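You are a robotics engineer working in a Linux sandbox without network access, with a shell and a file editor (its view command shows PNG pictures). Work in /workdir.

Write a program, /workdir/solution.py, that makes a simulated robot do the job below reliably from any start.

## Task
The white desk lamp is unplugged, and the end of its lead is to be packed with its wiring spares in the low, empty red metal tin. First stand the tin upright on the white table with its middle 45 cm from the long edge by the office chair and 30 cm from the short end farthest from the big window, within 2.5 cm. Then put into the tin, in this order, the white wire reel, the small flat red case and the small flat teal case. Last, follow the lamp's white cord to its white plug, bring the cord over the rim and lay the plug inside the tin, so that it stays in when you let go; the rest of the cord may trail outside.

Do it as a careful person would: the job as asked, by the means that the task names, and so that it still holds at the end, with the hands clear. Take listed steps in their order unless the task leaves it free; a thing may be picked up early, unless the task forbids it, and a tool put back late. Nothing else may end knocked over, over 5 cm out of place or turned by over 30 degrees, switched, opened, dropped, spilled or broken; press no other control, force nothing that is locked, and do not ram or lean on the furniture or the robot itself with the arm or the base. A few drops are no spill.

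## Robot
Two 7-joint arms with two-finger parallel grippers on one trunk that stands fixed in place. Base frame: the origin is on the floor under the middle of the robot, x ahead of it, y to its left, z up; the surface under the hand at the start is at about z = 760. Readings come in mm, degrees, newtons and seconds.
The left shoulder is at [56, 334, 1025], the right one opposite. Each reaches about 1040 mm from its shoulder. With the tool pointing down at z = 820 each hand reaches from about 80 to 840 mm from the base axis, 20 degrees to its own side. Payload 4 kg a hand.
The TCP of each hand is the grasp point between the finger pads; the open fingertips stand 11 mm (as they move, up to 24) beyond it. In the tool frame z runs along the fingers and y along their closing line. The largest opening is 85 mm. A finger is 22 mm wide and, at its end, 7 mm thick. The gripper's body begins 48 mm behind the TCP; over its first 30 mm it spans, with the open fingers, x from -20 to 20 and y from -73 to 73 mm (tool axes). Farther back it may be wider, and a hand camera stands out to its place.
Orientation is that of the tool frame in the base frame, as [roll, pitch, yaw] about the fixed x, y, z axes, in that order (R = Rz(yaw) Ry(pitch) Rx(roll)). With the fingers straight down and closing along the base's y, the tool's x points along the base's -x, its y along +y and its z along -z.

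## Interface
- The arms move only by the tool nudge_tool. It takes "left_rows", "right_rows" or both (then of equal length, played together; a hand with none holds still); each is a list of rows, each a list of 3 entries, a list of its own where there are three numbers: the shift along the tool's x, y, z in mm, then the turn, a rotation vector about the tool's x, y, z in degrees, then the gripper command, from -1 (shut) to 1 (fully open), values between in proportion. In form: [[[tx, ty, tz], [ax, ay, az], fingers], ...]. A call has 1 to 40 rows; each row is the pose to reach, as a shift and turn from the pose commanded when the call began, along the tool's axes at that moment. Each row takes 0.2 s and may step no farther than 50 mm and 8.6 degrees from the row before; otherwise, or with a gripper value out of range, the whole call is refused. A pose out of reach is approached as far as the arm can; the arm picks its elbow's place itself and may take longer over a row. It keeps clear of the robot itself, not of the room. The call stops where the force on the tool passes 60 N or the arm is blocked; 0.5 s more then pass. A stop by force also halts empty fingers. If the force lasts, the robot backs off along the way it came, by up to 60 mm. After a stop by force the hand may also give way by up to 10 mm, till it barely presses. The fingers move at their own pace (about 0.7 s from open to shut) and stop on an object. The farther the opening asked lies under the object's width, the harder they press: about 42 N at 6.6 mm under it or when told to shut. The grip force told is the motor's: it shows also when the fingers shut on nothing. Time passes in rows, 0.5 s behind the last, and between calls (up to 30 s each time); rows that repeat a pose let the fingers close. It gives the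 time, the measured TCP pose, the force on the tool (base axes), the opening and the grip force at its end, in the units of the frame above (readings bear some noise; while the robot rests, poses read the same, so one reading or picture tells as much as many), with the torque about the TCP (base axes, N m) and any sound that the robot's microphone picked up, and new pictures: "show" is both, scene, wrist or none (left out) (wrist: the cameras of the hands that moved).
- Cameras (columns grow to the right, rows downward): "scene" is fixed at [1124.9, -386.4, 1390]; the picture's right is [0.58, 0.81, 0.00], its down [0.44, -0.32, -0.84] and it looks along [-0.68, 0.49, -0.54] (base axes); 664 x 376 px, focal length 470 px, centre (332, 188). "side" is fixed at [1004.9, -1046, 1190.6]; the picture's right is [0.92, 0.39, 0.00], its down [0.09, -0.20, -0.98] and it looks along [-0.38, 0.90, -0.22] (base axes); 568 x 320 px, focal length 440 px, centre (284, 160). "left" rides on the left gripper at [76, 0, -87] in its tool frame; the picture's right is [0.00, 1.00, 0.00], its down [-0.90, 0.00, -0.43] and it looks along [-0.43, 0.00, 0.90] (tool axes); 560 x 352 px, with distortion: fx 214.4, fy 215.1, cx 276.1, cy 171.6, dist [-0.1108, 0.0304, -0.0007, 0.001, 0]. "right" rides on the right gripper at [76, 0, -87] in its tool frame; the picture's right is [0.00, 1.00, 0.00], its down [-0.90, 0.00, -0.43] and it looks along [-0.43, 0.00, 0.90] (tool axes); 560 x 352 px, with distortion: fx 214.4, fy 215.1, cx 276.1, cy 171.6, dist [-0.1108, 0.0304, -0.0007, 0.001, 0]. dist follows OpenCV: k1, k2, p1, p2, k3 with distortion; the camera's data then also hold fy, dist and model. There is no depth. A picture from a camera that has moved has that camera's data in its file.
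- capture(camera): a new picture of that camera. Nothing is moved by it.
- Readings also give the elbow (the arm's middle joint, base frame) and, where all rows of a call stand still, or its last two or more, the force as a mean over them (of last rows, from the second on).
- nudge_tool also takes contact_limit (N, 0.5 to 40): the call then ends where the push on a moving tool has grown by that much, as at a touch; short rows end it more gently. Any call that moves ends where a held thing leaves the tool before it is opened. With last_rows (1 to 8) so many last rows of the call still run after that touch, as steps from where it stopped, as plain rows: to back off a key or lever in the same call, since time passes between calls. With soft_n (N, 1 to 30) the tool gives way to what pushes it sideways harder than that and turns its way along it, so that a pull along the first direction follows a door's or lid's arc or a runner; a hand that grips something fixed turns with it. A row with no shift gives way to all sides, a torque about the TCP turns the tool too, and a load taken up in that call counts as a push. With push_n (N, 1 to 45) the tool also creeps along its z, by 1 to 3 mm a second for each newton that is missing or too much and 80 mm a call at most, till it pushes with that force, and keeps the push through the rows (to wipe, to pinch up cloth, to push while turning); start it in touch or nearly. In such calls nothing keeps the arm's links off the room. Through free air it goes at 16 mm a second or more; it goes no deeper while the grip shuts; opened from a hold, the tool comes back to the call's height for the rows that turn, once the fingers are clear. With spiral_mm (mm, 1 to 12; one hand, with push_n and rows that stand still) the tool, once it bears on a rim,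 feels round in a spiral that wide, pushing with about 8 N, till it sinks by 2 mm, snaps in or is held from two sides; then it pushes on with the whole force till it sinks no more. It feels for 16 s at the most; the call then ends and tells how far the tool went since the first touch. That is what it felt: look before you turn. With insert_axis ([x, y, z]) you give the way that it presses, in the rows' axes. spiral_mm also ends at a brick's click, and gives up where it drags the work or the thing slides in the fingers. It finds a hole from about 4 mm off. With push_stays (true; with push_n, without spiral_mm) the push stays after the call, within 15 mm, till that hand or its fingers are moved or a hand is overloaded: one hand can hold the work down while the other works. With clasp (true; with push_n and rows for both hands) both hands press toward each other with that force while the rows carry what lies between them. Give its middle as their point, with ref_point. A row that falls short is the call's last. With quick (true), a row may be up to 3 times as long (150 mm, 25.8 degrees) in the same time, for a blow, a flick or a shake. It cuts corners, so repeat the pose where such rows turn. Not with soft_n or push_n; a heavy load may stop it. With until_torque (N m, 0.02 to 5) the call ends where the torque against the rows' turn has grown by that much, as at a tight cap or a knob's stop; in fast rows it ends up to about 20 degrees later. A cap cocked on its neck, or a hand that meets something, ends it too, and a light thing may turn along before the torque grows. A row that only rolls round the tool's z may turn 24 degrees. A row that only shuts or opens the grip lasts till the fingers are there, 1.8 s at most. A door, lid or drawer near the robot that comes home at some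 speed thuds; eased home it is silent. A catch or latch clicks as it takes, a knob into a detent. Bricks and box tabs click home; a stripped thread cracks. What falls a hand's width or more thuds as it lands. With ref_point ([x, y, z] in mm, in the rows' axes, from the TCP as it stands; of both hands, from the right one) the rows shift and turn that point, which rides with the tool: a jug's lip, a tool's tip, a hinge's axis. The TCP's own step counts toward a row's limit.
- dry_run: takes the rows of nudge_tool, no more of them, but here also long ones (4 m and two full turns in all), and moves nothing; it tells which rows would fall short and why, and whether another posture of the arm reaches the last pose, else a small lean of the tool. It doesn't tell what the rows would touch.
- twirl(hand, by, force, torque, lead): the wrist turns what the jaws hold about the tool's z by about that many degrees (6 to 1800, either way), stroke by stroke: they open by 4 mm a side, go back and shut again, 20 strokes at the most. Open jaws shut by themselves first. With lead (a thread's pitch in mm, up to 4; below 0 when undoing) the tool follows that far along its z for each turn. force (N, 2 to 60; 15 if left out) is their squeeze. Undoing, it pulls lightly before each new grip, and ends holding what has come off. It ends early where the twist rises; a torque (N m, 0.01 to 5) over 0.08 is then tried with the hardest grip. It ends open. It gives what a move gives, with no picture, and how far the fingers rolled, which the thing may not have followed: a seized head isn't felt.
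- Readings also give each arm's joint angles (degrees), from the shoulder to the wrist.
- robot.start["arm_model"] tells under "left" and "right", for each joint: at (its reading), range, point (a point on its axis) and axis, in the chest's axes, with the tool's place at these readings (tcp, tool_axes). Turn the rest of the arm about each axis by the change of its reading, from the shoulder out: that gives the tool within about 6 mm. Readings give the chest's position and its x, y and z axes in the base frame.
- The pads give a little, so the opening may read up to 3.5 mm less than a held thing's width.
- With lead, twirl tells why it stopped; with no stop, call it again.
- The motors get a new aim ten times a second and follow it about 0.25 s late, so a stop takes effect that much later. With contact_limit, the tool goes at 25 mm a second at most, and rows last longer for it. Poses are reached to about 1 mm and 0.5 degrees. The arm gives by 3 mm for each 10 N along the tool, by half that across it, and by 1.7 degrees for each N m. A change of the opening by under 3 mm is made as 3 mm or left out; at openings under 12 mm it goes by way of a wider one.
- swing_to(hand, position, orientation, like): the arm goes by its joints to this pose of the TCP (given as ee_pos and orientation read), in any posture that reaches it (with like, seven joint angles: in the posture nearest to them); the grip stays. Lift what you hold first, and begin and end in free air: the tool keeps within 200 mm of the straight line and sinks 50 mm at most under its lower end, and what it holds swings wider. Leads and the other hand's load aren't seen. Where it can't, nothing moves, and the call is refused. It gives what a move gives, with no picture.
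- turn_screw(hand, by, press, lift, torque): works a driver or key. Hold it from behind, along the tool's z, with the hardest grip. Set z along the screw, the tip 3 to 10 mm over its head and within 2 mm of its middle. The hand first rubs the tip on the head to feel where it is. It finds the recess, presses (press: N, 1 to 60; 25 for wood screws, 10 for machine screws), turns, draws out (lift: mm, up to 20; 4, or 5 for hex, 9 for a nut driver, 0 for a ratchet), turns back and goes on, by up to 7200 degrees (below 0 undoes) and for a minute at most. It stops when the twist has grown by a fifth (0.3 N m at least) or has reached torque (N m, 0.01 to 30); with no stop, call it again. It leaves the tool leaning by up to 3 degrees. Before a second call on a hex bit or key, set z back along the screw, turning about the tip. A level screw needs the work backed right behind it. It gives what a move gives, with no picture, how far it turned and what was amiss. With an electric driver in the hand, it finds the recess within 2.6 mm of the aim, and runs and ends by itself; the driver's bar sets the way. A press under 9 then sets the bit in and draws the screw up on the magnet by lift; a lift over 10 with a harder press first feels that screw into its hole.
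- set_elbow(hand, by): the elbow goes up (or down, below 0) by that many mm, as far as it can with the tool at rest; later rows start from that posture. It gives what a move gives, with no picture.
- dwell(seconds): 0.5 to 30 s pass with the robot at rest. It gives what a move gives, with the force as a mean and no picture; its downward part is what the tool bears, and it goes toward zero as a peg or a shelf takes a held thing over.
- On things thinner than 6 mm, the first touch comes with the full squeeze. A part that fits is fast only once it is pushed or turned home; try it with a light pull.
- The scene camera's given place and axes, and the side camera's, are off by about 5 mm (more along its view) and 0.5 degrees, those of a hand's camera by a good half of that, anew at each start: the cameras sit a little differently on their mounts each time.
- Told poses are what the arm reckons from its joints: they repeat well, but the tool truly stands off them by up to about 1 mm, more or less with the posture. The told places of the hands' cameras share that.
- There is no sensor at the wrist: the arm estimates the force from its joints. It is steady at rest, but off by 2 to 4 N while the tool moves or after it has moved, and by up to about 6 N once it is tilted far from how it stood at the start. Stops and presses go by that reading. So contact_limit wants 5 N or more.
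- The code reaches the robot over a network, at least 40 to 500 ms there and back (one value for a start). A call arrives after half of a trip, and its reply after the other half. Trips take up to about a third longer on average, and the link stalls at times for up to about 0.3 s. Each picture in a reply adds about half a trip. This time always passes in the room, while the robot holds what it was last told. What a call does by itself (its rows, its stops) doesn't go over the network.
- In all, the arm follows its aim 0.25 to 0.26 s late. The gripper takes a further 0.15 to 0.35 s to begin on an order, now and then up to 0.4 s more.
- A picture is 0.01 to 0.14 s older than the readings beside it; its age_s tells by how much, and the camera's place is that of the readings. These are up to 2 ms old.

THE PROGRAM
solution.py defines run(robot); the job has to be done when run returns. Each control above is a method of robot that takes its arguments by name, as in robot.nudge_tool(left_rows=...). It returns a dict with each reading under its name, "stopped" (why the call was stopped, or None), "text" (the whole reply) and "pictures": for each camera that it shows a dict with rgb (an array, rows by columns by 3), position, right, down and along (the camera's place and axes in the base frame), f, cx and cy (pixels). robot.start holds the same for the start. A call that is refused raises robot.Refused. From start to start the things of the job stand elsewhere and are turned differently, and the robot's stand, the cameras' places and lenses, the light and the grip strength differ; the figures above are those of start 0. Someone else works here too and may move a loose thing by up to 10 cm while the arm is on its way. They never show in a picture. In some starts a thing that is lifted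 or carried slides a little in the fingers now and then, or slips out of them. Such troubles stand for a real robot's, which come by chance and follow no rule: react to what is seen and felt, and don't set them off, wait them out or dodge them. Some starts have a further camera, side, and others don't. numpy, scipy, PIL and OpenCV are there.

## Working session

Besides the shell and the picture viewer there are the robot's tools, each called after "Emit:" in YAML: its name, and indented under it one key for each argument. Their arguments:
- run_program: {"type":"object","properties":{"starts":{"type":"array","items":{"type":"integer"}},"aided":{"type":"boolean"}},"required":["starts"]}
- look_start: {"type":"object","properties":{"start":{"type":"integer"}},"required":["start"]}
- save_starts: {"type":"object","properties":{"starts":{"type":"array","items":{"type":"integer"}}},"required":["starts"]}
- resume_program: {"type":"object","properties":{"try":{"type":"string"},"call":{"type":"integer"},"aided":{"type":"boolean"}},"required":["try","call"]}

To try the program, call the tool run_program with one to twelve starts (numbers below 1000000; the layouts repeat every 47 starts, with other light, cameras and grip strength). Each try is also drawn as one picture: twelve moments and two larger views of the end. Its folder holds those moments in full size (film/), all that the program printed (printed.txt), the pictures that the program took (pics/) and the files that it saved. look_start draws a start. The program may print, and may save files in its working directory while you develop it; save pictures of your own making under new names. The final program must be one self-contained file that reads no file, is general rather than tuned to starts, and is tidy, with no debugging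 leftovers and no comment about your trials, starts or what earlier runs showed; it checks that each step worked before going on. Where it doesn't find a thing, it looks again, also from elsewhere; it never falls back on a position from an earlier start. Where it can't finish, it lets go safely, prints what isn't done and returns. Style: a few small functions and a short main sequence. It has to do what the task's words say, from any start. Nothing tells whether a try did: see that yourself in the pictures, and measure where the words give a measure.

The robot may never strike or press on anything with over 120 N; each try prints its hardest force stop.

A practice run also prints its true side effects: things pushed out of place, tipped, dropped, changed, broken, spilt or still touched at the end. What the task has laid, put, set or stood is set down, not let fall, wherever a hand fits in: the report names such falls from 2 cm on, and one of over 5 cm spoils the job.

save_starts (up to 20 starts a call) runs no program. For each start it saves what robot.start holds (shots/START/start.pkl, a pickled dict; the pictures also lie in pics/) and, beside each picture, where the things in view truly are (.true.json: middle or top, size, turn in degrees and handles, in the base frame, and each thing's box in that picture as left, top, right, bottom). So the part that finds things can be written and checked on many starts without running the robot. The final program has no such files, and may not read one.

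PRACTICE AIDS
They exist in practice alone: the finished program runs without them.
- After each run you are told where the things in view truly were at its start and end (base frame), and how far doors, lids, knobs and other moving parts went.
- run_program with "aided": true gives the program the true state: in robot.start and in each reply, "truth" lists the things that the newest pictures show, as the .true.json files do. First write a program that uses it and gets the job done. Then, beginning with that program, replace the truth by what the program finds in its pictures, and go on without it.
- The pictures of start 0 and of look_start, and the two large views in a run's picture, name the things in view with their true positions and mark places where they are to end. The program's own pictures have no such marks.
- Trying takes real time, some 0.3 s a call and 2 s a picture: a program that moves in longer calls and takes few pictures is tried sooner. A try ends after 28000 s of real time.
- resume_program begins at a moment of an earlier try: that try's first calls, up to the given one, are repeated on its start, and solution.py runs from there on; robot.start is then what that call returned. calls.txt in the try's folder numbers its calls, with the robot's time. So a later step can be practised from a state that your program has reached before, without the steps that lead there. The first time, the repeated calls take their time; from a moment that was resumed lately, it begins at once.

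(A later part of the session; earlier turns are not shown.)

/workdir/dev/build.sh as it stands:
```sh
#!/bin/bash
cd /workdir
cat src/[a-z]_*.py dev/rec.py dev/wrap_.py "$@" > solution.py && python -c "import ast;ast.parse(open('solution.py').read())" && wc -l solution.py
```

```bash
cd /workdir; cat src/h_plug.py src/i_job.py
```

```text
# ---------------------------------------------------------------- handling the plug

def bare_table(bench, view):
    """The view with all blanked that is known not to be the table, the cord or the plug."""
    rows, columns = view.hidden.shape
    pixels = np.stack(np.meshgrid(np.arange(1.5, columns, 4), np.arange(1.5, rows, 4)), -1)
    floor = view.on_plane(pixels, TABLE)
    known = (((floor - bench.table.p) @ bench.table.R)[..., :2].min(-1) < 10) | ((floor - view.eye) @ view.axes[2] < 0)
    for block, height in product(bench.blocks(["plug"]), (0, 20, 40, 60, 80, 100, 140, 180)):
        if height < min(block.pose.p[2] + block.half[2] + 10, view.eye[2]) - TABLE:
            known |= distance_to(block, floor + (view.eye - floor) * height / (view.eye[2] - TABLE)) < 8
    view = copy(view)
    view.hide(cv2.resize(np.uint8(known), (columns, rows), interpolation=cv2.INTER_NEAREST) > 0)
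    return view


def likely_plugs(bench, views, centre, radius):
    """The likeliest plugs that lie on the table within the radius of the centre, clear of the other things."""
    places = bench.table.p + np.array(list(product(range(10, 620, 6), range(150, 960, 6), [0]))) @ bench.table.R.T
    places = places[np.linalg.norm((places - centre)[:, :2], axis=1) < radius]
    places = places[np.linalg.norm(places - bench.spot(*CORD_ROOT), axis=1) > 110]
    places = places[np.min([distance_to(block, places + 20 * UP) for block in bench.blocks(["plug"])], axis=0) > 12]
    return spot_plug([bare_table(bench, view) for view in views], places, 4) if len(places) else []


def inspect_plug(bench, place):
    """Look closely round the place from three sides, and note the plug's pose and its cord if it is there."""
    bench.things["plug"] = upright(place, 0)
    views = [bench.look_at(place, 80, 220)]
    for pose, _ in likely_plugs(bench, views, place, 130)[:1]:
        bench.things["plug"] = pose
        views += [bench.look_at(pose.p, 48, 200, aside) for aside in (45, -35)]
        bench.things["plug"], score = fit_plug(views, pose.p)
        if score > KINDS["plug"].sure:
            bench.cord = cord_points(views, bench.things["plug"])
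            return True
    del bench.things["plug"]
    return False


def cord_views(bench, aside=0):
    return [bench.look_at(bench.spot(x, y), down, far, aside) for x, y, down, far in CORD_LOOKOUTS]


def find_plug(bench):
    """Look over all that the cord can reach, and take the likeliest plug that also holds up from close by."""
    for aside in (0, -25):
        for pose, _ in likely_plugs(bench, cord_views(bench, aside), bench.spot(*CORD_ROOT), CORD_LENGTH)[:2]:
            if inspect_plug(bench, pose.p):
                return


def inspect_tin(bench):
    """Look into the tin from three sides, and note the plug's pose and its cord if it is in it or on it."""
    bench.things.pop("plug", None)
    views = [check_tin(bench)]
    tin = tin_frame(bench)
    views += [bench.look_at(tin.p + 60 * UP, 55, 190, aside) for aside in (55, -55)]
    plug = fit_plug_at_tin(views, tin)
    if plug:
        bench.things["plug"], bench.cord = plug, cord_points(views, plug)


def at_tin(bench, plug):
    return apart(plug.p, bench.where("tin").p) < 55


def fresh_plug(bench):
    """The plug's pose, as seen just now."""
    plug = bench.things.get("plug")
    if plug and not at_tin(bench, plug):
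        inspect_plug(bench, plug.p)
    if bench.layings and ("plug" not in bench.things or at_tin(bench, bench.things["plug"])):
        inspect_tin(bench)
    return bench.where("plug")


def confirm_plug(bench, view, name, within):
    before = bench.things[name]
    C, R, scores = refine(plug_score([view], before.p), np.tile(before.p, (4, 1)), np.tile(before.R, (4, 1, 1)), 2.0, np.eye(3)[:2], UP[None])
    note("confirm_plug", scores[0], C[0] - before.p)
    if scores[0] < 0.5 * KINDS[name].sure or apart(C[0], before.p) > within:
        raise Trouble("the plug isn't as it was last seen")


def cord_strain(bench, plug, targets):
    """By how many degrees the plug at the targets is turned against its springy cord, which swings about the lamp."""
    root = bench.spot(*CORD_ROOT)
    swing = heading_of(targets.p - root) - heading_of(plug.p - root)
    return angle_between(Pose(None, turn("z", swing) @ plug.R), targets)


def plug_skin():
    """Points spread evenly over the plug's body, its sleeve and its pins."""
    around = np.random.default_rng(0).uniform(-1, 1, (6000, 3)) * (PLUG_HALF + 1)
    core = np.clip(around, PLUG_BEVEL - PLUG_HALF, PLUG_HALF - PLUG_BEVEL)
    body = (core + PLUG_BEVEL * unit(around - core))[np.abs(plug_distance(upright((0, 0, 0), 0), around)) < 1]
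    sleeve = [circle(4.4 if x < 35 else 2.3, x, 16)[:, [2, 0, 1]] + 2.5 * UP for x in range(21, 44, 2)]
    pins = [circle(2, z, 4)[:, :3] + [0, y, 0] for y in (-9.5, 9.5) for z in range(-31, -12, 3)]
    return np.concatenate([body, *sleeve, *pins])


Pinch = namedtuple("Pinch", "middle lines width askews cost")
PINCHES = [Pinch((0, 0, 0), turn("z", [0, 180]), 35.4, range(-32, 33, 8), 0),  # by its sides
           Pinch((0, 0, 0), turn("z", [90, 270]), 39.6, range(-24, 25, 8), 6),  # by its ends
           Pinch((0, 0, 0), turn("x", [90, 270]), 24, range(-24, 25, 12), 4),  # by its faces
           Pinch((35, 0, 2.5), turn("x", range(0, 360, 20)), 8.8, [0], 0)]  # by its sleeve
TIPS = np.array(list(product((-15, -10, -5, 0, 5, 10, 15), [0], (-8, -4, 0, 4, 9))), float)


def under_pads(points, margin):
    """For each place of the fingertips, which of the points (tool axes) the pads sweep over as they shut."""
    return (np.abs(points[:, 0] - TIPS[:, :1]) < 11 + margin) & (points[:, 2] < TIPS[:, 2:] + margin)


def plug_grips(bench):
    """Grips on the plug, costed by how much of it the pads get and by the cord in their way.

    The jaws may come askew, as they square the plug when they shut, unless they shut nearly along a diagonal."""
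    plug, skin = bench.things["plug"], plug_skin()
    for pinch in PINCHES:
        half, askews = pinch.width / 2, np.array(list(product(pinch.askews, repeat=2)))
        body, cord = skin - pinch.middle, (bench.cord - plug.p) @ plug.R - pinch.middle
        for line, rise in product(pinch.lines, range(0, 360, 12)):
            square = line @ turn("y", rise) @ attitude(0, 0)
            across = body @ square[:, 1]
            cover = np.minimum(*(under_pads(body @ square, -2) @ (side * across > half - 1.2).astype(float) for side in (-1, 1)))
            cover *= (under_pads(body @ square, 1) * np.abs(across)).max(1) < half + 1
            holds = [fingers_at(pinch.middle + square @ tip, square, pinch.width) for tip in TIPS]
            entries = square @ turn("XZ", *askews.T)
            shares = np.sort(np.abs(entries[:, :, 1]) / (PLUG_HALF - PLUG_BEVEL))
            awry = shares[:, 1] / shares[:, 2] * askews.any(1)
            usable = (awry < 0.6) & ((plug.R @ entries)[:, 2, 2] < -0.2) & bench.left.reaches(
                fingers_at(plug.p + plug.R @ pinch.middle, plug.R @ entries, pinch.width))
            for R, askew in zip(entries[usable], (np.hypot(*askews.T) / 6 + 25 * awry ** 2)[usable]):
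                spans, aside = (under_pads(body @ R, 1) * np.abs(body @ R[:, 1])).max(1), np.abs(cord @ R[:, 1])
                tangle = under_pads(cord @ R, 4) @ ((aside > max(half - 4, 7)) & (aside < half + 50)).astype(float)
                costs = pinch.cost + askew + 240 / (cover + 2) + 2 * np.maximum(spans - half - 8, 0) + np.minimum(tangle / 2, 30)
                for index, play in product(np.nonzero(costs < 60)[0], (10, 22)):
                    entry = fingers_at(pinch.middle + R @ TIPS[index], R, pinch.width)
                    opening = min(6 * round((2 * spans[index] + play) / 6), 84)
                    yield Grip(entry, holds[index], opening, pinch.width, costs[index] + (22 - play) / 2)


def plug_spots(bench, plug):
    """Poses in which the plug lies handy, with its cord at ease and off the goal."""
    root = bench.spot(*CORD_ROOT)
    others = [pose.p for name, pose in bench.things.items() if name != "plug"] + [bench.goal]
    lead, targets = np.clip(apart(plug.p, root) + 15, 310, 430), []
    for angle, swing in product(range(185, 222, 4), range(-180, 180, 12)):
        place = root + bench.table.R @ turn("z", angle)[:, 0] * lead
        gap = min(apart(place, other) for other in others)
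        target = Pose(np.r_[place[:2], min(plug.p[2], TABLE + 32)], turn("z", swing) @ plug.R)
        if gap > 110:
            targets.append((target, max(190 - gap, 0) / 5 + apart(place, SHOULDER["left"]) / 15 + cord_strain(bench, plug, target) / 8))
    return targets


def fetch_plug(bench):
    """Bring the plug into the open, beside the goal."""
    grips = [grip._replace(hold=grip.entry) for grip in plug_grips(bench)]
    plan = plan_move(bench, "plug", grips, plug_spots(bench, bench.things["plug"]), [bench.left])
    if plan is None:
        raise Trouble("the hand can't get at the plug")
    take(bench, "plug", plan)
    set_down(bench, plan.arm, plan.target)


# ---------------------------------------------------------------- the steps of the job

TRIES = 8
# For each spare: the height on which it comes to lie, and how far it can lie towards the tin's far wall.
STACK = {"reel": (4, 14), "red case": (24, 14.5), "teal case": (38, 17)}
GAP = -22.0  # the middle of the gap that the stack leaves for the plug
LOWEST = 17  # with a spare held lower than this, the knuckles would wedge in the tin's rim


def survey(bench):
    """Take up the working posture, find the table and the things, and measure the table anew from all the views."""
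    bench.right.swing_home()
    bench.left.swing_home()
    for heading in (0, -30, 30, 0):
        bench.table = find_table(bench.views)
        if bench.table:
            break
        bench.left.move(Pose(bench.left.home.p, attitude(heading, 15)))
        bench.views.append(bench.left.look())
    else:
        raise Trouble("the table's corner is not to be seen")
    views = bench.search(["tin", *SPARES])
    along_cord = cord_views(bench)
    bench.table, bench.surveyed = find_table(bench.views + views + along_cord), True
    for pose, score in likely_plugs(bench, along_cord, bench.spot(*CORD_ROOT), CORD_LENGTH)[:1]:
        note("survey plug", (pose.p - bench.table.p) @ bench.table.R, score * 100)
        if score > 0.8 * KINDS["plug"].sure:
            bench.things["plug"] = pose


def goal_is_bare(bench):
    """Whether neither the plug nor its cord shows where the tin is to stand."""
    view = bench.look_at(bench.goal, 70, 280)
    if apart(bench.where("tin").p, bench.goal) < 170:
        bench.notice(view, "tin")
    rings = np.concatenate([circle(radius, 2, 90) for radius in range(2, 72, 2)])[:, :3] + bench.goal
    hull = view.hull(bench.things["tin"].p + np.r_[circle(60, 60, 16), circle(52, 0, 16)][:, :3])
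    rings = rings[[cv2.pointPolygonTest(hull, pixel, False) < 0 for pixel in view.project(rings).tolist()]]
    ridges = sample(cv2.GaussianBlur(view.grey - cordless(view, bench.goal), (0, 0), 0.8), view.project(rings))
    note("bare", np.sort(np.nan_to_num(ridges))[-10:-9] * 100, np.nanmedian(ridges) * 100)
    return (ridges > 0.045).sum() < 10


def clear_goal(bench):
    """Move the spares, the plug and its cord off the place where the tin is to stand."""
    for name in SPARES:
        if name in bench.things and apart(bench.things[name].p, bench.goal) < 95:
            fetch_near(bench, name)
    for _ in range(2):
        if apart(bench.where("plug").p, bench.goal) > 150 and goal_is_bare(bench):
            break
        fresh_plug(bench)
        fetch_plug(bench)


def stand_tin(bench):
    """Stand the tin on the goal, without turning it if anything is in it, and check where it stands."""
    if apart(bench.where("tin").p, bench.goal) < 12:
        check_tin(bench)
        return
    if not bench.layings:
        clear_goal(bench)
    grips, yaws = (tin_grips(20, 50), [0]) if bench.packed else (tin_grips(34, 36), range(0, 360, 15))
    riders = []
    if "plug" in bench.things and at_tin(bench, bench.things["plug"]):
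        plug = bench.things.pop("plug")
        riders = [block_of("plug", shifted(plug, along * plug.R[:, 0])) for along in (0, 35)]
        bench.packed, bench.mendings = list(SPARES), bench.mendings + 1
    blocks = bench.blocks(["tin"]) + riders, bench.blocks(["tin"])
    plan = plan_move(bench, "tin", grips, [(upright(bench.goal, yaw), 0) for yaw in yaws], [bench.left], blocks)
    if plan is None:
        raise Trouble("the hand can't get at the tin")
    take(bench, "tin", plan)
    set_down(bench, plan.arm, plan.target)
    bench.things["tin"] = upright(bench.goal, 0)
    check_tin(bench)


def shows_in_tin(bench, view, name):
    """Whether the spare's colour shows on top of the stack."""
    floor, offset = STACK[name]
    top = compose(tin_frame(bench), upright((offset, 0, floor + 2 * KINDS[name].half[2]), 0)).p
    values = sample(view.maps[KINDS[name].tone], view.project(top + np.r_[circle(11, 0, 16), circle(16, 0, 16)][:, :3]))
    note("shows", name, np.isfinite(values).mean() * 100, (values > 0.15).mean() * 100)
    return (values > 0.15).mean() > 0.35


def pack(bench, name):
    """Lay a spare on the stack by the tin's far wall, which leaves a gap for the plug on the near side."""
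    arm, (floor, offset) = bench.left, STACK[name]

    def in_tin(x, height):
        return compose(tin_frame(bench), upright((x, 0, height), 0))

    def direct_plan():
        tilt = next((tilt for tilt in range(11, 35) if arm.reaches(
            compose(in_tin(offset, 85), fingers_at((-7, 0, 6), attitude(0, tilt), 50)))), 35)
        yaws = range(0, 360, 15) if name == "reel" else (0, 180)
        targets = [(compose(in_tin(offset, floor), upright((0, 0, 0), yaw)), 0) for yaw in yaws]
        blocks = bench.blocks([name]), bench.blocks([name, "tin"])
        return plan_move(bench, name, spare_grips(name, [tilt]), targets, [arm], blocks)

    if name not in bench.things and shows_in_tin(bench, check_tin(bench), name):
        bench.packed.append(name)
        return
    plan = direct_plan()
    if plan is None:
        fetch_near(bench, name)
        plan = direct_plan()
    if plan is None:
        raise Trouble(f"the left hand can't get at the {name}")
    take(bench, name, plan)
    hold = compose(upright((0, 0, 0), -heading_of(plan.grip.hold.R[:, 0])), plan.grip.hold)
    bench.travel(arm, compose(in_tin(10, 80), hold))
    bench.confirm(arm.look(), "tin", 12)
    arm.move(compose(in_tin(10, 70), hold))
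    way = [(11, 58), (offset, floor + 14), (offset, max(floor + 1.5, LOWEST))]
    short = arm.feel(*[compose(in_tin(x, height), hold) for x, height in way])
    note("short", short)
    if short > 15:
        arm.move(compose(in_tin(10, 85), hold), step=10)
        raise Trouble(f"the {name} doesn't go down into the tin")
    if short > 1.5:
        arm.move(shifted(arm.pose, 1.5 * UP))
    let_go(arm, 4.5)
    if not shows_in_tin(bench, check_tin(bench), name):
        raise Trouble(f"the {name} doesn't show in the tin")
    bench.packed.append(name)


def berth_heights(R):
    """How high the plug's middle comes to lie in the gap beside the stack, for each way it is turned in the tin."""
    x, y, z = np.moveaxis(plug_skin()[::4] @ R.transpose(0, 2, 1) + [GAP, 0, 0], -1, 0)
    wall, stack = np.clip((np.hypot(x, y) - 38) / 0.115, 20, 60), np.clip(52 + 8 * (x + 3), 20, 52)
    return (np.maximum(wall, stack) - z).max(1)


def plug_berths(bench, plug):
    """Poses in which to let the plug go in the gap, costed by how high it stays and by how its cord is strained and pulled."""
    R = turn("ZYX", *np.array(list(product(range(0, 360, 15), range(15, -91, -15), range(0, 360, 15)))).T)
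    heights, R = np.maximum(berth_heights(R), [[56], [64]]).ravel(), np.tile(R, (2, 1, 1))
    berths = compose(tin_frame(bench), Pose((heights[:, None] + 3) * UP + [GAP, 0, 0], R))
    costs = (1.5 + bench.layings) * (plug_middle(berths)[:, 2] - TABLE - 49) + cord_strain(bench, plug, berths) / 6
    costs += np.maximum(bench.lead(berths) - 375, 0) / 4
    return [(Pose(berths.p[i], berths.R[i]), costs[i]) for i in np.argsort(costs)[:2500]]


def seated(bench):
    """Whether the plug was last seen down in the tin; once it has been laid thrice, it may stand out of it a little."""
    if "plug" not in bench.things:
        return False
    middle = plug_middle(bench.things["plug"])
    return apart(middle, bench.where("tin").p) < 34 and middle[2] < TABLE + (59.5 if bench.layings < 3 else 70)


def plan_laying(bench):
    frame, plug = tin_frame(bench), bench.things["plug"]
    floor, offset = STACK["teal case"]
    blocks = bench.blocks(["plug", "tin"]) + [block_of("teal case", compose(frame, upright((offset, 0, floor), 0))),
                                              block_of("tin", frame)._replace(hollow=True)]
    return plan_move(bench, "plug", plug_grips(bench), plug_berths(bench, plug), [bench.left], (blocks, blocks))


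def lower_plug(bench, plan):
    """Bring the held plug over the rim, lower it into the gap beside the stack and let go."""
    def over_gap(height):
        return compose(Pose(compose(tin_frame(bench), upright((GAP, 0, height), 0)).p, plan.target.R), plan.grip.hold)

    arm, height = plan.arm, berth_heights((tin_frame(bench).R.T @ plan.target.R)[None])[0]
    bench.travel(arm, over_gap(102))
    bench.confirm(arm.look(), "tin", 12)
    arm.move(over_gap(98))
    short = arm.feel(over_gap(max(height - 4, 48)))
    note("short", short, "predicted", height); arm.look()
    if arm.pose.p[2] > over_gap(80).p[2]:
        arm.move(over_gap(102), step=10)
        raise Trouble("the plug doesn't go down into the tin")
    if short > 1.5:
        arm.move(shifted(arm.pose, 1.5 * UP))
    bench.layings += 1
    let_go(arm, 8)


def lay_plug(bench):
    """Lay the plug into the tin, and check that it has stayed down in it."""
    plug = fresh_plug(bench)
    if not seated(bench):
        plan = plan_laying(bench)
        if not at_tin(bench, plug) and (plan is None or (plan.mark < -32 and apart(plug.p, SHOULDER["left"]) > 850)):
            fetch_plug(bench)
            fresh_plug(bench)
            plan = plan_laying(bench)
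        if plan is None:
            bench.layings += at_tin(bench, plug)
            raise Trouble("there is no good grip on the plug")
        take(bench, "plug", plan)
        if abs(plan.arm.opening - plan.grip.width) > 6:
            raise Trouble("the plug lies askew in the fingers")
        lower_plug(bench, plan)
        inspect_tin(bench)
    if not seated(bench):
        raise Trouble("the plug doesn't lie down in the tin")
    bench.packed.append("plug")


def recover(bench):
    """After a mishap: set down what a hand still holds, and draw the hands back."""
    for arm in (bench.left, bench.right):
        if arm.load:
            name = arm.load.name
            held = compose(arm.pose, arm.load.pose)
            below = Pose(np.r_[held.p[:2], TABLE + 22 * (name == "plug")], held.R)
            targets = [(below, 60)] + (plug_spots(bench, below) if name == "plug" else free_spots(bench, name))
            marks = ease(arm, compose(batch(pose for pose, _ in targets), inverse(arm.load.pose)), 60, bench.blocks())
            set_down(bench, arm, targets[(marks - [cost for _, cost in targets]).argmax()][0])
        elif arm.pose.p[2] < TABLE + 70 and arm.pose.R[2, 2] < -0.3:
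            arm.move(backed(arm.pose, 55), step=15)
    if bench.surveyed and apart(bench.right.pose.p, bench.right.home.p) > 20:
        bench.travel(bench.right, bench.right.home)


def next_step(bench):
    """The first part of the job that is still to do: its words and its function."""
    if not bench.surveyed:
        return "finding the table and the things", survey
    if "tin" not in bench.things or apart(bench.things["tin"].p, bench.goal) > (21 if bench.mendings else 14):
        return "standing the tin at its place", stand_tin
    for name in SPARES:
        if name not in bench.packed:
            return f"putting the {name} into the tin", partial(pack, name=name)
    if "plug" not in bench.packed:
        return "laying the plug into the tin", lay_plug
    return None


def withdraw(bench):
    if bench.table:
        bench.travel(bench.left, bench.left.home)


def attempt(robot, bench, words, step):
    """Try a step with empty hands; tells whether it went through."""
    try:
        recover(bench)
        step(bench)
    except (Trouble, robot.Refused) as trouble:
        print(f"Trouble in {words}: {trouble}.")
        note("TROUBLE", trouble)
        return False
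    return True


def run(robot):
    bench, tries = Bench(robot), Counter()
    while (step := next_step(bench)) and tries[step[0]] < TRIES:
        tries[step[0]] += 1
        attempt(robot, bench, *step)
    for _ in range(TRIES):
        if attempt(robot, bench, "taking the hands away", withdraw):
            break
    print(f"Not done: {step[0]}, and what follows it." if step else "The tin stands at its place, packed.")
```

```bash
cd /workdir; dev/build.sh; cp -r src dev/bak/src_016; cat dev/k.sh dev/n.sh; cat dev/rec.py dev/wrap_.py; cat dev/last.py
```

```text
1452 solution.py
#!/bin/bash
for r in "$@"; do for d in /workdir/runs/$r; do echo "=== $(basename $d)"; /workdir/dev/n.sh $(basename $d) | grep -E '^(>> (fetch|lay|find)|   plug in|TROUBLE|short|survey plug|   plan.*strain|   in tin.*plug .-?[0-9]{1,2}, -?[0-9]{1,2},)' | cut -c1-200; done; done
#!/bin/bash
# compact notes: n.sh run from to
sed -e 's/_run_module_as_main>_run_code>//; s/_run>//; s/g>//g; s/>follow//; s/; the commanded pose.*//; s/the force on the tool changed by as much as was asked/touch/' /workdir/runs/$1/notes.txt | grep -v ' pic ' | sed -n "${2:-1},${3:-999}p" | cut -c1-215


# DEV ONLY
import pickle, time
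LOG = []
TRUTH = {}
NAMES = {"scrap tin": "tin", "wire reel": "reel", "clip case": "red case", "washer case": "teal case", "desk lamp plug": "plug"}
_notes = open("notes.txt", "w")
def note(*a):
    s = " ".join(str(np.round(x, 1)) if isinstance(x, (np.ndarray, float, np.floating)) else str(x) for x in a)
    _notes.write(s + "\n"); _notes.flush()
class Recorder:
    def __init__(s, robot):
        s.r = robot; s.start = robot.start; s.Refused = robot.Refused; s.n = 0; s.tag = "start"; s.keep(robot.start, "start", {})
    def keep(s, o, name, kw):
        import inspect
        who = ">".join(f.function for f in inspect.stack(0)[2:9][::-1] if f.function not in ("play", "call", "<module>", "run", "main", "<lambda>"))
        for t in o.get("truth") or []:
            TRUTH[NAMES.get(t["name"], t["name"])] = t
        if o.get("pictures"):
            LOG.append((s.n, who, o)); note(s.n, "pic", list(o["pictures"]), who)
        elif "left_ee_pos" in o:
            side = "right" if "right_rows" in kw or kw.get("hand") == "right" else "left"
            note(s.n, who, side[0], "t", o["time_s"], o[side + "_ee_pos"], o[side + "_orientation"], "F", o[side + "_ft_force"], "w", o[side + "_grip_width"], o[side + "_grasp_force"], [round(j) for j in o[side + "_joint angles"]], round(o[side + "_elbow"][2]), o["stopped"] or "", [l for l in o["text"].split("\n") if "sound" in l or "heard" in l] or "")
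    def __getattr__(s, name):
        def call(*a, **kw):
            o = getattr(s.r, name)(*a, **kw); s.n += 1; s.keep(o, name, kw); return o
        return call
    def save(s):
        pickle.dump(LOG, open("log.pkl", "wb"))

_run = run
def rel(bench, n):
    t = TRUTH.get(n)
    if not t or "tin" not in TRUTH: return ""
    R = turn("z", bench.left.bearing(bench.goal) - 35)
    return f"{n} {np.round((np.array(t['centre']) - np.r_[TRUTH['tin']['centre'][:2], 760]) @ R).astype(int).tolist()} t{t['tilt']}"
def _logged(f):
    def g(*a, **k):
        note(">>", f.__name__, *[x for x in a if isinstance(x, str)])
        try: r = f(*a, **k)
        finally:
            b = a[0]
            if f.__name__ in ("check_tin",) and TRUTH: note("   in tin:", *[rel(b, n) for n in (*SPARES, "plug")], "tin-goal", np.array(TRUTH["tin"]["centre"][:2]) - b.goal[:2], "tilt", TRUTH["tin"]["tilt"])
        if f.__name__ == "plan_move": note("   plan", r and (r.arm.side, r.grip.opening, round(float(r.grip.cost), 1), ((r.target.p - b.table.p) @ b.table.R).round().tolist(), "mark", round(float(r.mark), 1)), describe(b, r) if r and a[1] == "plug" else "")
        return r
    return g
for _n in ("stand_tin", "pack", "lay_plug", "fetch_plug", "fetch_near", "find_plug", "check_tin", "plan_move", "inspect_tin"):
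    globals()[_n] = _logged(globals()[_n])
_fit_plug = fit_plug
def fit_plug(views, place, *a, **k):
    r = _fit_plug(views, place, *a, **k)
    if sys._getframe(1).f_code.co_name == "inspect_plug":
        b = sys._getframe(1).f_locals["bench"]; t = TRUTH.get("plug")
        note("   plug", (r[0].p - b.table.p) @ b.table.R, "boot", heading_of(r[0].R[:, 0]) + 45, "pitch", np.degrees(np.arcsin(r[0].R[2, 0])), "roll", np.degrees(np.arcsin(r[0].R[2, 1])), "up", r[0].R[2, 2], "score", r[1] * 100, *(["err", r[0].p - 9.5 * r[0].R[:, 2] - t["centre"], wrap(heading_of(r[0].R[:, 1]) - t["yaw"]), "tilt", t["tilt"]] if t else []))
    return r
import sys
_fit = fit
def fit(view, image, name, places, *a):
    pose, score = _fit(view, image, name, places, *a)
    t = TRUTH.get(name)
    note("   fit", name, len(places), round(score * 100), pose.p[:2], *(["err", pose.p[:2] - t["centre"][:2], wrap(heading_of(pose.R[:, 0]) - t["yaw"] - 90) * ("case" in name)] if t else []))
    return pose, score
def run(robot):
    robot = Recorder(robot)
    try: RESUME(robot) if RESUME else _run(robot)
    finally: robot.save()
RESUME = None

def describe(b, r):
    e = compose(b.things["plug"], r.grip.entry); h = r.grip.hold; tip = backed(h, -fingertip(r.grip.width)).p @ h.R
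    s = f"{ {35:'side',39:'end',24:'face',8:'sleeve'}[int(r.grip.width)] } askew {angle_between(h, r.grip.entry):.0f} tip {tip[0]:.0f},{tip[2]:.0f} tilt {np.degrees(np.arccos(-e.R[2, 2])):.0f} lean {np.degrees(np.arcsin(e.R[2, 1])):.0f} twist {b.left.twist(e):.0f} gap {room(b.left, batch([e]), r.grip.opening, b.blocks(['plug']))[0]:.0f}"
    if "tin" in b.things and apart(r.target.p, b.things["tin"].p) < 40:
        Q = tin_frame(b).R.T @ r.target.R; t = compose(r.target, h)
        s += f" BERTH yaw {heading_of(Q[:, 0]):.0f} dip {np.degrees(np.arcsin(.9999*Q[2, 0])):.0f} roll {np.degrees(np.arctan2(Q[2, 1], Q[2, 2])):.0f} tilt {np.degrees(np.arccos(-t.R[2, 2])):.0f} lean {np.degrees(np.arcsin(t.R[2, 1])):.0f} twist {b.left.twist(t):.0f}"
    return s + f" strain {cord_strain(b, b.things['plug'], r.target):.0f}"
import sys,pickle,glob
from common import *
# for each laying: picture at release and the three checks afterwards
ims=[]
for pat in sys.argv[1:]:
  for d in sorted(glob.glob('/workdir/runs/'+pat)):
    L=pickle.load(open(d+'/log.pkl','rb'))
    for i,(n,w,o) in enumerate(L):
        if w.endswith('lower_plug>look') and L[i-1][1].endswith('lower_plug>look'):
            for n,w,o in L[i:i+4]:
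                im=o['pictures']['left']['rgb']; ims.append(lab(cv2.resize(im[70:290,165:385],(220,220)),f'{d[-5:]} {n}'))
            while len(ims)%4: ims.append(ims[-1]*0)
sheet(ims,4 if len(ims)<=12 else 8,'/workdir/tmp/a.png')
```

Emit:
run_program:
  starts: [28,29,30,31,32,33,34,35]

```text
start 28: the program ran to its end; ended at 297 s after 170 calls; force stops 0; side effects: none; picture: runs/016_start28/film.png
truly, at the start (base frame, mm): scrap tin middle [513.0, 191.0, 790.0], turned -43.0 degrees; wire reel middle [513.0, -185.0, 770.0], turned 156.0 degrees; clip case middle [556.0, 57.0, 767.0], turned -54.0 degrees; washer case middle [533.0, -264.0, 767.0], turned -122.0 degrees; desk lamp plug middle [667.0, 190.0, 781.0], turned 63.0 degrees
truly, at the end (base frame, mm): scrap tin middle [747.0, 77.0, 790.0], turned -42.0 degrees; art table top top [1082.0, -474.0, 760.0], turned -45.0 degrees; wire reel middle [754.0, 67.0, 774.0], turned 151.0 degrees; clip case middle [755.0, 65.0, 791.0], turned -144.0 degrees; washer case middle [757.0, 64.0, 805.0], turned -144.0 degrees; desk lamp plug middle [731.0, 88.0, 810.0], turned 49.0 degrees
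truly, parts that move: desk lamp head turns from 0 (shut) to 70 (open) degrees: -0 at the start, -0 to -0 on the way, -0 at the end; desk lamp switch slides from 0 (shut) to 16 (open) mm: 0 at the start, 0 to 0 on the way, 0 at the end
The tin stands at its place, packed.

start 29: the program ran to its end; ended at 311 s after 185 calls; force stops 0; side effects: none; picture: runs/016_start29/film.png
truly, at the start (base frame, mm): scrap tin middle [832.0, 122.0, 790.0], turned 7.0 degrees; art table top top [1117.0, -367.0, 760.0], turned -45.0 degrees; wire reel middle [811.0, -118.0, 770.0], turned 13.0 degrees; clip case middle [562.0, -68.0, 767.0], turned -164.0 degrees; washer case middle [780.0, -48.0, 767.0], turned 132.0 degrees; desk lamp plug middle [1004.0, 563.0, 781.0], turned -123.0 degrees
truly, at the end (base frame, mm): scrap tin middle [783.0, 173.0, 790.0], turned 23.0 degrees; art table top top [1117.0, -367.0, 760.0], turned -45.0 degrees; wire reel middle [794.0, 163.0, 774.0], turned -64.0 degrees; clip case middle [792.0, 164.0, 791.0], turned -138.0 degrees; washer case middle [794.0, 161.0, 805.0], turned -137.0 degrees; desk lamp plug middle [765.0, 186.0, 812.0], turned -39.0 degrees
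truly, parts that move: desk lamp head turns from 0 (shut) to 70 (open) degrees: -0 at the start, -0 to -0 on the way, -0 at the end; desk lamp switch slides from 0 (shut) to 16 (open) mm: 0 at the start, 0 to 0 on the way, -0 at the end; stapler arm turns from 0 (shut) to 9 (open) degrees: -0 at the start, -0 to -0 on the way, -0 at the end
The tin stands at its place, packed.

start 30: the program ran to its end; ended at 513 s after 254 calls; force stops 0; side effects: none; picture: runs/016_start30/film.png
truly, at the start (base frame, mm): scrap tin middle [649.0, -5.0, 790.0], turned 105.0 degrees; art table top top [1117.0, -438.0, 760.0], turned -45.0 degrees; wire reel middle [657.0, -350.0, 770.0], turned 149.0 degrees; clip case middle [423.0, 34.0, 767.0], turned -28.0 degrees; washer case middle [835.0, -99.0, 767.0], turned -19.0 degrees; desk lamp plug middle [1017.0, 498.0, 779.0], turned -85.0 degrees
truly, at the end (base frame, mm): scrap tin middle [797.0, 123.0, 790.0], turned 119.0 degrees; art table top top [1117.0, -438.0, 760.0], turned -45.0 degrees; wire reel middle [805.0, 112.0, 774.0], turned 69.0 degrees; clip case middle [805.0, 113.0, 791.0], turned 38.0 degrees; washer case middle [807.0, 110.0, 805.0], turned 39.0 degrees; desk lamp plug middle [778.0, 134.0, 816.0], turned -49.0 degrees
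truly, parts that move: desk lamp head turns from 0 (shut) to 70 (open) degrees: -0 at the start, -0 to -0 on the way, -0 at the end; desk lamp switch slides from 0 (shut) to 16 (open) mm: 0 at the start, 0 to 0 on the way, 0 at the end; stapler arm turns from 0 (shut) to 9 (open) degrees: -0 at the start, -0 to -0 on the way, -0 at the end
Trouble in laying the plug into the tin: the plug doesn't lie down in the tin.
Trouble in laying the plug into the tin: the plug doesn't lie down in the tin.
Trouble in standing the tin at its place: the hand can't get at the tin.
The tin stands at its place, packed.

start 31: the program ran to its end; ended at 645 s after 360 calls; force stops 0; side effects: none; picture: runs/016_start31/film.png
truly, at the start (base frame, mm): scrap tin middle [742.0, 336.0, 790.0], turned 89.0 degrees; art table top top [1153.0, -403.0, 760.0], turned -45.0 degrees; wire reel middle [747.0, -272.0, 770.0], turned -145.0 degrees; clip case middle [702.0, -112.0, 767.0], turned -7.0 degrees; washer case middle [815.0, -121.0, 767.0], turned -91.0 degrees; desk lamp plug middle [962.0, 111.0, 779.0], turned 24.0 degrees
truly, at the end (base frame, mm): scrap tin middle [818.0, 144.0, 790.0], turned 75.0 degrees; art table top top [1153.0, -403.0, 760.0], turned -45.0 degrees; wire reel middle [826.0, 135.0, 774.0], turned 146.0 degrees; clip case middle [828.0, 134.0, 791.0], turned -135.0 degrees; washer case middle [830.0, 133.0, 805.0], turned -133.0 degrees; desk lamp plug middle [811.0, 145.0, 821.0], turned 60.0 degrees
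truly, parts that move: desk lamp head turns from 0 (shut) to 70 (open) degrees: -0 at the start, -0 to -0 on the way, -0 at the end; desk lamp switch slides from 0 (shut) to 16 (open) mm: 0 at the start, 0 to 0 on the way, 0 at the end; stapler arm turns from 0 (shut) to 9 (open) degrees: -0 at the start, -0 to -0 on the way, -0 at the end
Trouble in laying the plug into the tin: the plug left the fingers.
Trouble in laying the plug into the tin: the plug doesn't lie down in the tin.
Trouble in laying the plug into the tin: the plug doesn't lie down in the tin.
Trouble in laying the plug into the tin: the plug lies askew in the fingers.
Trouble in laying the plug into the tin: the plug left the fingers.
The tin stands at its place, packed.

start 32: the program ran to its end; ended at 534 s after 294 calls; force stops 0; side effects: scrap tin tipped; picture: runs/016_start32/film.png
truly, at the start (base frame, mm): scrap tin middle [661.0, 33.0, 790.0], turned 157.0 degrees; art table top top [1082.0, -474.0, 760.0], turned -45.0 degrees; wire reel middle [657.0, -347.0, 770.0], turned -141.0 degrees; clip case middle [310.0, -64.0, 767.0], turned 136.0 degrees; washer case middle [767.0, -87.0, 767.0], turned -91.0 degrees; desk lamp plug middle [842.0, 153.0, 779.0], turned 23.0 degrees
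truly, at the end (base frame, mm): scrap tin middle [777.0, 142.0, 805.0], turned -170.0 degrees; wire reel middle [777.0, 132.0, 786.0], turned -175.0 degrees; clip case middle [778.0, 169.0, 779.0], turned 93.0 degrees; washer case middle [778.0, 205.0, 767.0], turned 92.0 degrees; desk lamp plug middle [728.0, 256.0, 781.0], turned 4.0 degrees
truly, parts that move: desk lamp head turns from 0 (shut) to 70 (open) degrees: -0 at the start, -0 to -0 on the way, -0 at the end; desk lamp switch slides from 0 (shut) to 16 (open) mm: 0 at the start, 0 to 0 on the way, 0 at the end; stapler arm turns from 0 (shut) to 9 (open) degrees: -0 at the start, -0 to -0 on the way, -0 at the end
Trouble in laying the plug into the tin: the plug doesn't lie down in the tin.
Trouble in laying the plug into the tin: the tin isn't as it was last seen.
Trouble in standing the tin at its place: the grip on the tin is 0 mm wide.
Trouble in standing the tin at its place: the grip on the tin is 0 mm wide.
Trouble in standing the tin at its place: the grip on the tin is 0 mm wide.
Trouble in standing the tin at its place: the grip on the tin is 0 mm wide.
Trouble in standing the tin at its place: the grip on the tin is 0 mm wide.
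Trouble in standing the tin at its place: the grip on the tin is 0 mm wide.
Trouble in standing the tin at its place: the grip on the tin is 0 mm wide.
Not done: standing the tin at its place, and what follows it.

start 33: the program ran to its end; ended at 258 s after 138 calls; force stops 0; side effects: none; picture: runs/016_start33/film.png
truly, at the start (base frame, mm): scrap tin middle [589.0, 73.0, 790.0], turned 178.0 degrees; art table top top [1082.0, -473.0, 760.0], turned -45.0 degrees; wire reel middle [319.0, -63.0, 770.0], turned 134.0 degrees; clip case middle [390.0, -88.0, 767.0], turned -147.0 degrees; washer case middle [513.0, -162.0, 767.0], turned -104.0 degrees; desk lamp plug middle [683.0, 230.0, 779.0], turned 180.0 degrees
truly, at the end (base frame, mm): scrap tin middle [746.0, 74.0, 790.0], turned -170.0 degrees; art table top top [1082.0, -473.0, 760.0], turned -45.0 degrees; wire reel middle [752.0, 61.0, 774.0], turned 140.0 degrees; clip case middle [753.0, 63.0, 791.0], turned -147.0 degrees; washer case middle [755.0, 59.0, 807.0], turned -146.0 degrees; desk lamp plug middle [732.0, 90.0, 812.0], turned -144.0 degrees
truly, parts that move: desk lamp head turns from 0 (shut) to 70 (open) degrees: -0 at the start, -0 to -0 on the way, -0 at the end; desk lamp switch slides from 0 (shut) to 16 (open) mm: 0 at the start, 0 to 0 on the way, 0 at the end
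The tin stands at its place, packed.

start 34: the program ran to its end; ended at 364 s after 219 calls; force stops 0; side effects: none; picture: runs/016_start34/film.png
truly, at the start (base frame, mm): scrap tin middle [621.0, 47.0, 790.0], turned 32.0 degrees; art table top top [1117.0, -438.0, 760.0], turned -45.0 degrees; wire reel middle [717.0, -114.0, 770.0], turned -86.0 degrees; clip case middle [352.0, -34.0, 767.0], turned 153.0 degrees; washer case middle [745.0, -196.0, 767.0], turned -96.0 degrees; desk lamp plug middle [1020.0, 497.0, 776.0], turned -69.0 degrees
truly, at the end (base frame, mm): scrap tin middle [785.0, 105.0, 790.0], turned 46.0 degrees; art table top top [1117.0, -438.0, 760.0], turned -45.0 degrees; wire reel middle [793.0, 94.0, 774.0], turned -166.0 degrees; clip case middle [792.0, 95.0, 791.0], turned -146.0 degrees; washer case middle [793.0, 92.0, 805.0], turned -145.0 degrees; desk lamp plug middle [781.0, 124.0, 814.0], turned 14.0 degrees
truly, parts that move: desk lamp head turns from 0 (shut) to 70 (open) degrees: -0 at the start, -0 to -0 on the way, -0 at the end; desk lamp switch slides from 0 (shut) to 16 (open) mm: 0 at the start, 0 to 0 on the way, 0 at the end
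Trouble in putting the red case into the tin: the red case left the fingers.
Trouble in putting the teal case into the tin: the teal case isn't as it was last seen.
Trouble in putting the teal case into the tin: the teal case left the fingers.
The tin stands at its place, packed.

start 35: the program ran to its end; ended at 487 s after 269 calls; force stops 0; side effects: none; picture: runs/016_start35/film.png
truly, at the start (base frame, mm): scrap tin middle [662.0, -82.0, 790.0], turned -9.0 degrees; art table top top [1082.0, -473.0, 760.0], turned -45.0 degrees; wire reel middle [637.0, -373.0, 770.0], turned -33.0 degrees; clip case middle [567.0, -169.0, 767.0], turned 173.0 degrees; washer case middle [735.0, -269.0, 767.0], turned -90.0 degrees; desk lamp plug middle [975.0, 457.0, 781.0], turned 105.0 degrees
truly, at the end (base frame, mm): scrap tin middle [749.0, 66.0, 790.0], turned 14.0 degrees; art table top top [1082.0, -473.0, 760.0], turned -45.0 degrees; wire reel middle [757.0, 55.0, 774.0], turned -124.0 degrees; clip case middle [756.0, 56.0, 791.0], turned -145.0 degrees; washer case middle [757.0, 53.0, 805.0], turned -147.0 degrees; desk lamp plug middle [734.0, 91.0, 816.0], turned -163.0 degrees
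truly, parts that move: desk lamp head turns from 0 (shut) to 70 (open) degrees: -0 at the start, -0 to -0 on the way, -0 at the end; desk lamp switch slides from 0 (shut) to 16 (open) mm: 0 at the start, 0 to 0 on the way, -0 at the end
Trouble in standing the tin at its place: the tin left the fingers.
Trouble in laying the plug into the tin: the plug left the fingers.
Trouble in laying the plug into the tin: the plug doesn't lie down in the tin.
The tin stands at its place, packed.
```

```bash
cd /workdir; dev/k.sh '016_start3[0125]'; cd dev; python last.py '016_start3[012]'
```

```text
=== 016_start30
survey plug [195.8 893.1  27.5] 255.4
>> fetch_near reel
short 0.3
short 1.2
>> fetch_near teal case
short 0.9
>> lay_plug
   plan ('left', 30, 37.6, [281.0, 456.0, 59.0], 'mark', -57.9) sleeve askew 0 tip 1,-26 tilt 46 lean -46 twist 96 gap 13 BERTH yaw -120 dip 75 roll 105 tilt 9 lean 1 twist 29 strain 50
>> fetch_plug
   plan ('left', 54, 18.3, [157.0, 685.0, 27.0], 'mark', -87.2) side askew 0 tip -10,4 tilt 61 lean 0 twist 20 gap 1 strain 2
   plan ('left', 60, 6.5, [281.0, 456.0, 59.0], 'mark', -16.3) side askew 0 tip 0,-8 tilt 40 lean 1 twist 30 gap 30 BERTH yaw -75 dip 60 roll -0 tilt 24 lean 0 twist 70 strain 30
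short 20.6 predicted 53.5
   plug in tin [-20.6  -7.   60.2] body [-20.7   1.5  64.5] cord [ 0.  -0.4  0.9] top [-0.   0.9  0.4] 165.1
TROUBLE the plug doesn't lie down in the tin
>> lay_plug
   plug in tin [-20.9  -6.6  61.4] body [-21.1   2.   65.4] cord [-0.  -0.4  0.9] top [-0.   0.9  0.4] 168.9
   plan ('left', 60, 8.0, [283.0, 461.0, 59.0], 'mark', -17.9) side askew 0 tip 0,-8 tilt 19 lean 1 twist 55 gap 14 BERTH yaw -75 dip 60 roll -0 tilt 24 lean 0 twist 70 strain 15
short 24.6 predicted 53.5
   plug in tin [-21.8  -5.   60.3] body [-20.4   1.4  67.1] cord [ 0.3 -0.7  0.6] top [0.2 0.7 0.7] 157.5
TROUBLE the plug doesn't lie down in the tin
TROUBLE the hand can't get at the tin
>> lay_plug
   plug in tin [-21.9  -4.8  59.6] body [-20.3   1.6  66.5] cord [ 0.3 -0.7  0.6] top [0.2 0.7 0.7] 156.3
   plan ('left', 30, 16.0, [280.0, 471.0, 62.0], 'mark', -30.2) sleeve askew 0 tip 31,-7 tilt 18 lean -12 twist 96 gap 16 BERTH yaw -75 dip 45 roll -15 tilt 29 lean -17 twist 100 strain 11
short 14.4 predicted 58.5
   plug in tin [-21.7  -8.7  59.3] body [-21.6  -1.6  65.6] cord [ 0.  -0.7  0.7] top [0.  0.7 0.7] 176.6
=== 016_start31
survey plug [442.1 521.   22.4] 201.2
>> fetch_near reel
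short 1.1
>> fetch_near red case
short 0.6
>> fetch_near teal case
short 0.3
>> lay_plug
   plan ('left', 66, 31.7, [282.0, 450.0, 66.0], 'mark', -39.5) side askew 29 tip 5,-8 tilt 46 lean -11 twist 38 gap 16 BERTH yaw -15 dip -15 roll -0 tilt 45 lean 0 twist 52 strain 27
>> fetch_plug
   plan ('left', 66, 30.1, [209.0, 610.0, 28.0], 'mark', -76.7) side askew 0 tip 0,-8 tilt 46 lean -5 twist 27 gap 14 strain 25
TROUBLE the plug left the fingers
>> lay_plug
>> find_plug
   plan ('left', 72, 26.3, [282.0, 450.0, 66.0], 'mark', -23.1) side askew 34 tip 15,9 tilt 32 lean -8 twist 12 gap 16 BERTH yaw -0 dip -15 roll 0 tilt 33 lean 0 twist 36 strain 15
short 17.6 predicted 62.8
   plug in tin [-24.3   2.   74.3] body [-20.1  -2.9  81.3] cord [ 0.9  0.2 -0.4] top [ 0.4 -0.5  0.7] 181.0
TROUBLE the plug doesn't lie down in the tin
>> lay_plug
   plug in tin [-23.5   1.8  74.5] body [-19.4  -3.3  81.4] cord [ 0.9  0.2 -0.4] top [ 0.4 -0.5  0.7] 184.3
   plan ('left', 72, 16.3, [278.0, 449.0, 64.0], 'mark', -23.5) side askew 29 tip 15,9 tilt 11 lean -11 twist 60 gap 13 BERTH yaw 0 dip 0 roll 0 tilt 36 lean 0 twist 36 strain 44
short 16.9 predicted 61.0
   plug in tin [-14.3   4.4  73.8] body [-11.1  -1.6  80.3] cord [ 0.9  0.2 -0.3] top [ 0.3 -0.6  0.7] 198.1
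TROUBLE the plug doesn't lie down in the tin
>> lay_plug
   plug in tin [-14.8   4.7  74. ] body [-11.6  -1.5  80.5] cord [ 0.9  0.2 -0.3] top [ 0.3 -0.6  0.7] 196.5
   plan ('left', 66, 22.8, [279.0, 450.0, 62.0], 'mark', -30.6) side askew 45 tip 15,9 tilt 17 lean -4 twist 14 gap 17 BERTH yaw -0 dip 15 roll 0 tilt 51 lean 0 twist 36 strain 55
TROUBLE the plug lies askew in the fingers
>> lay_plug
   plan ('left', 60, 8.5, [279.0, 450.0, 62.0], 'mark', -19.2) side askew 8 tip 15,9 tilt 28 lean -26 twist 87 gap 30 BERTH yaw -0 dip 15 roll 0 tilt 27 lean 0 twist 36 strain 50
TROUBLE the plug left the fingers
>> lay_plug
   plug in tin [-8.   3.8 41.3] body [ 1.5  3.7 41.9] cord [-0.1 -0.5  0.9] top [ 1.  -0.   0.1] 59.6
>> find_plug
   plan ('left', 60, 2.9, [278.0, 449.0, 62.0], 'mark', -9.4) side askew 0 tip 10,9 tilt 45 lean 1 twist 58 gap 23 BERTH yaw -0 dip 15 roll 0 tilt 15 lean 0 twist 36 strain 31
short 7.5 predicted 58.8
   plug in tin [-6.2 -5.8 63.5] body [-5.  -8.5 72.6] cord [ 0.9  0.3 -0. ] top [ 0.1 -0.3  1. ] 203.2
=== 016_start32
survey plug [315.5 568.4  28.8] 218.3
>> fetch_plug
   plan ('left', 60, 7.7, [199.0, 629.0, 27.0], 'mark', -39.3) side askew 0 tip -10,-0 tilt 24 lean -1 twist 45 gap 26 strain 12
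>> fetch_near reel
short 0.9
short 1.1
>> fetch_near teal case
short 0.9
>> lay_plug
   plan ('left', 60, 6.5, [283.0, 451.0, 66.0], 'mark', -2.7) side askew 0 tip -5,-4 tilt 1 lean -0 twist 105 gap 30 BERTH yaw -15 dip -15 roll -0 tilt 9 lean 0 twist 51 strain 13
short 11.6 predicted 62.8
   plug in tin [-15.1   6.   71.2] body [-10.5   9.4  78.8] cord [ 0.9 -0.3 -0.4] top [0.5 0.4 0.8] 169.8
TROUBLE the plug doesn't lie down in the tin
>> lay_plug
   plug in tin [-14.9   6.1  71.3] body [-9.9  9.3 78.8] cord [ 0.9 -0.2 -0.5] top [0.5 0.3 0.8] 168.1
   plan ('left', 66, 13.1, [283.0, 452.0, 66.0], 'mark', -23.5) side askew 25 tip 5,4 tilt 16 lean 3 twist 22 gap 18 BERTH yaw 0 dip -15 roll 0 tilt 33 lean 0 twist 36 strain 29
TROUBLE the tin isn't as it was last seen
TROUBLE the grip on the tin is 0 mm wide
TROUBLE the grip on the tin is 0 mm wide
TROUBLE the grip on the tin is 0 mm wide
TROUBLE the grip on the tin is 0 mm wide
TROUBLE the grip on the tin is 0 mm wide
TROUBLE the grip on the tin is 0 mm wide
TROUBLE the grip on the tin is 0 mm wide
=== 016_start35
survey plug [191.  893.4  25.1] 234.5
TROUBLE the tin left the fingers
>> fetch_near reel
short 0.8
short 1.4
>> fetch_near teal case
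short 0.9
>> lay_plug
   plan ('left', 60, 8.8, [288.0, 453.0, 64.0], 'mark', -40.8) side askew 11 tip -0,-4 tilt 48 lean 3 twist 20 gap -1 BERTH yaw 105 dip 0 roll 0 tilt 48 lean 0 twist 71 strain 45
>> fetch_plug
   plan ('left', 60, 6.8, [172.0, 642.0, 31.0], 'mark', -58.4) side askew 0 tip -10,4 tilt 48 lean 3 twist 20 gap -0 strain 4
TROUBLE the plug left the fingers
>> lay_plug
>> find_plug
   plan ('left', 30, 17.1, [288.0, 453.0, 59.0], 'mark', -44.0) sleeve askew 0 tip -9,-25 tilt 48 lean 4 twist 5 gap -2 BERTH yaw -90 dip 45 roll 0 tilt 29 lean -14 twist 36 strain 74
>> fetch_plug
   plan ('left', 60, 19.6, [174.0, 618.0, 30.0], 'mark', -64.4) face askew 0 tip 5,-8 tilt 37 lean -36 twist 73 gap 17 strain 0
   plan ('left', 60, 7.4, [288.0, 453.0, 64.0], 'mark', -16.6) side askew 8 tip 15,9 tilt 9 lean -8 twist 105 gap 30 BERTH yaw 150 dip -0 roll -15 tilt 19 lean -15 twist 61 strain 23
short 9.5 predicted 61.1
   plug in tin [-20.3  -0.6  63. ] body [-17.2  -2.3  71.8] cord [-0.8  0.4  0.4] top [ 0.3 -0.2  0.9] 192.4
TROUBLE the plug doesn't lie down in the tin
>> lay_plug
   plug in tin [-20.5  -0.9  63.9] body [-17.4  -2.5  72.7] cord [-0.8  0.4  0.4] top [ 0.3 -0.2  0.9] 190.2
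   plan ('left', 60, 6.7, [287.0, 451.0, 60.0], 'mark', -5.2) side askew 0 tip 10,4 tilt 14 lean -1 twist 61 gap 13 BERTH yaw 180 dip 15 roll -0 tilt 21 lean 0 twist 35 strain 27
short 18.5 predicted 56.9
   plug in tin [-27.5   1.6  57.2] body [-24.2   0.4  66. ] cord [-0.9  0.3  0.4] top [ 0.3 -0.1  0.9] 184.6
```

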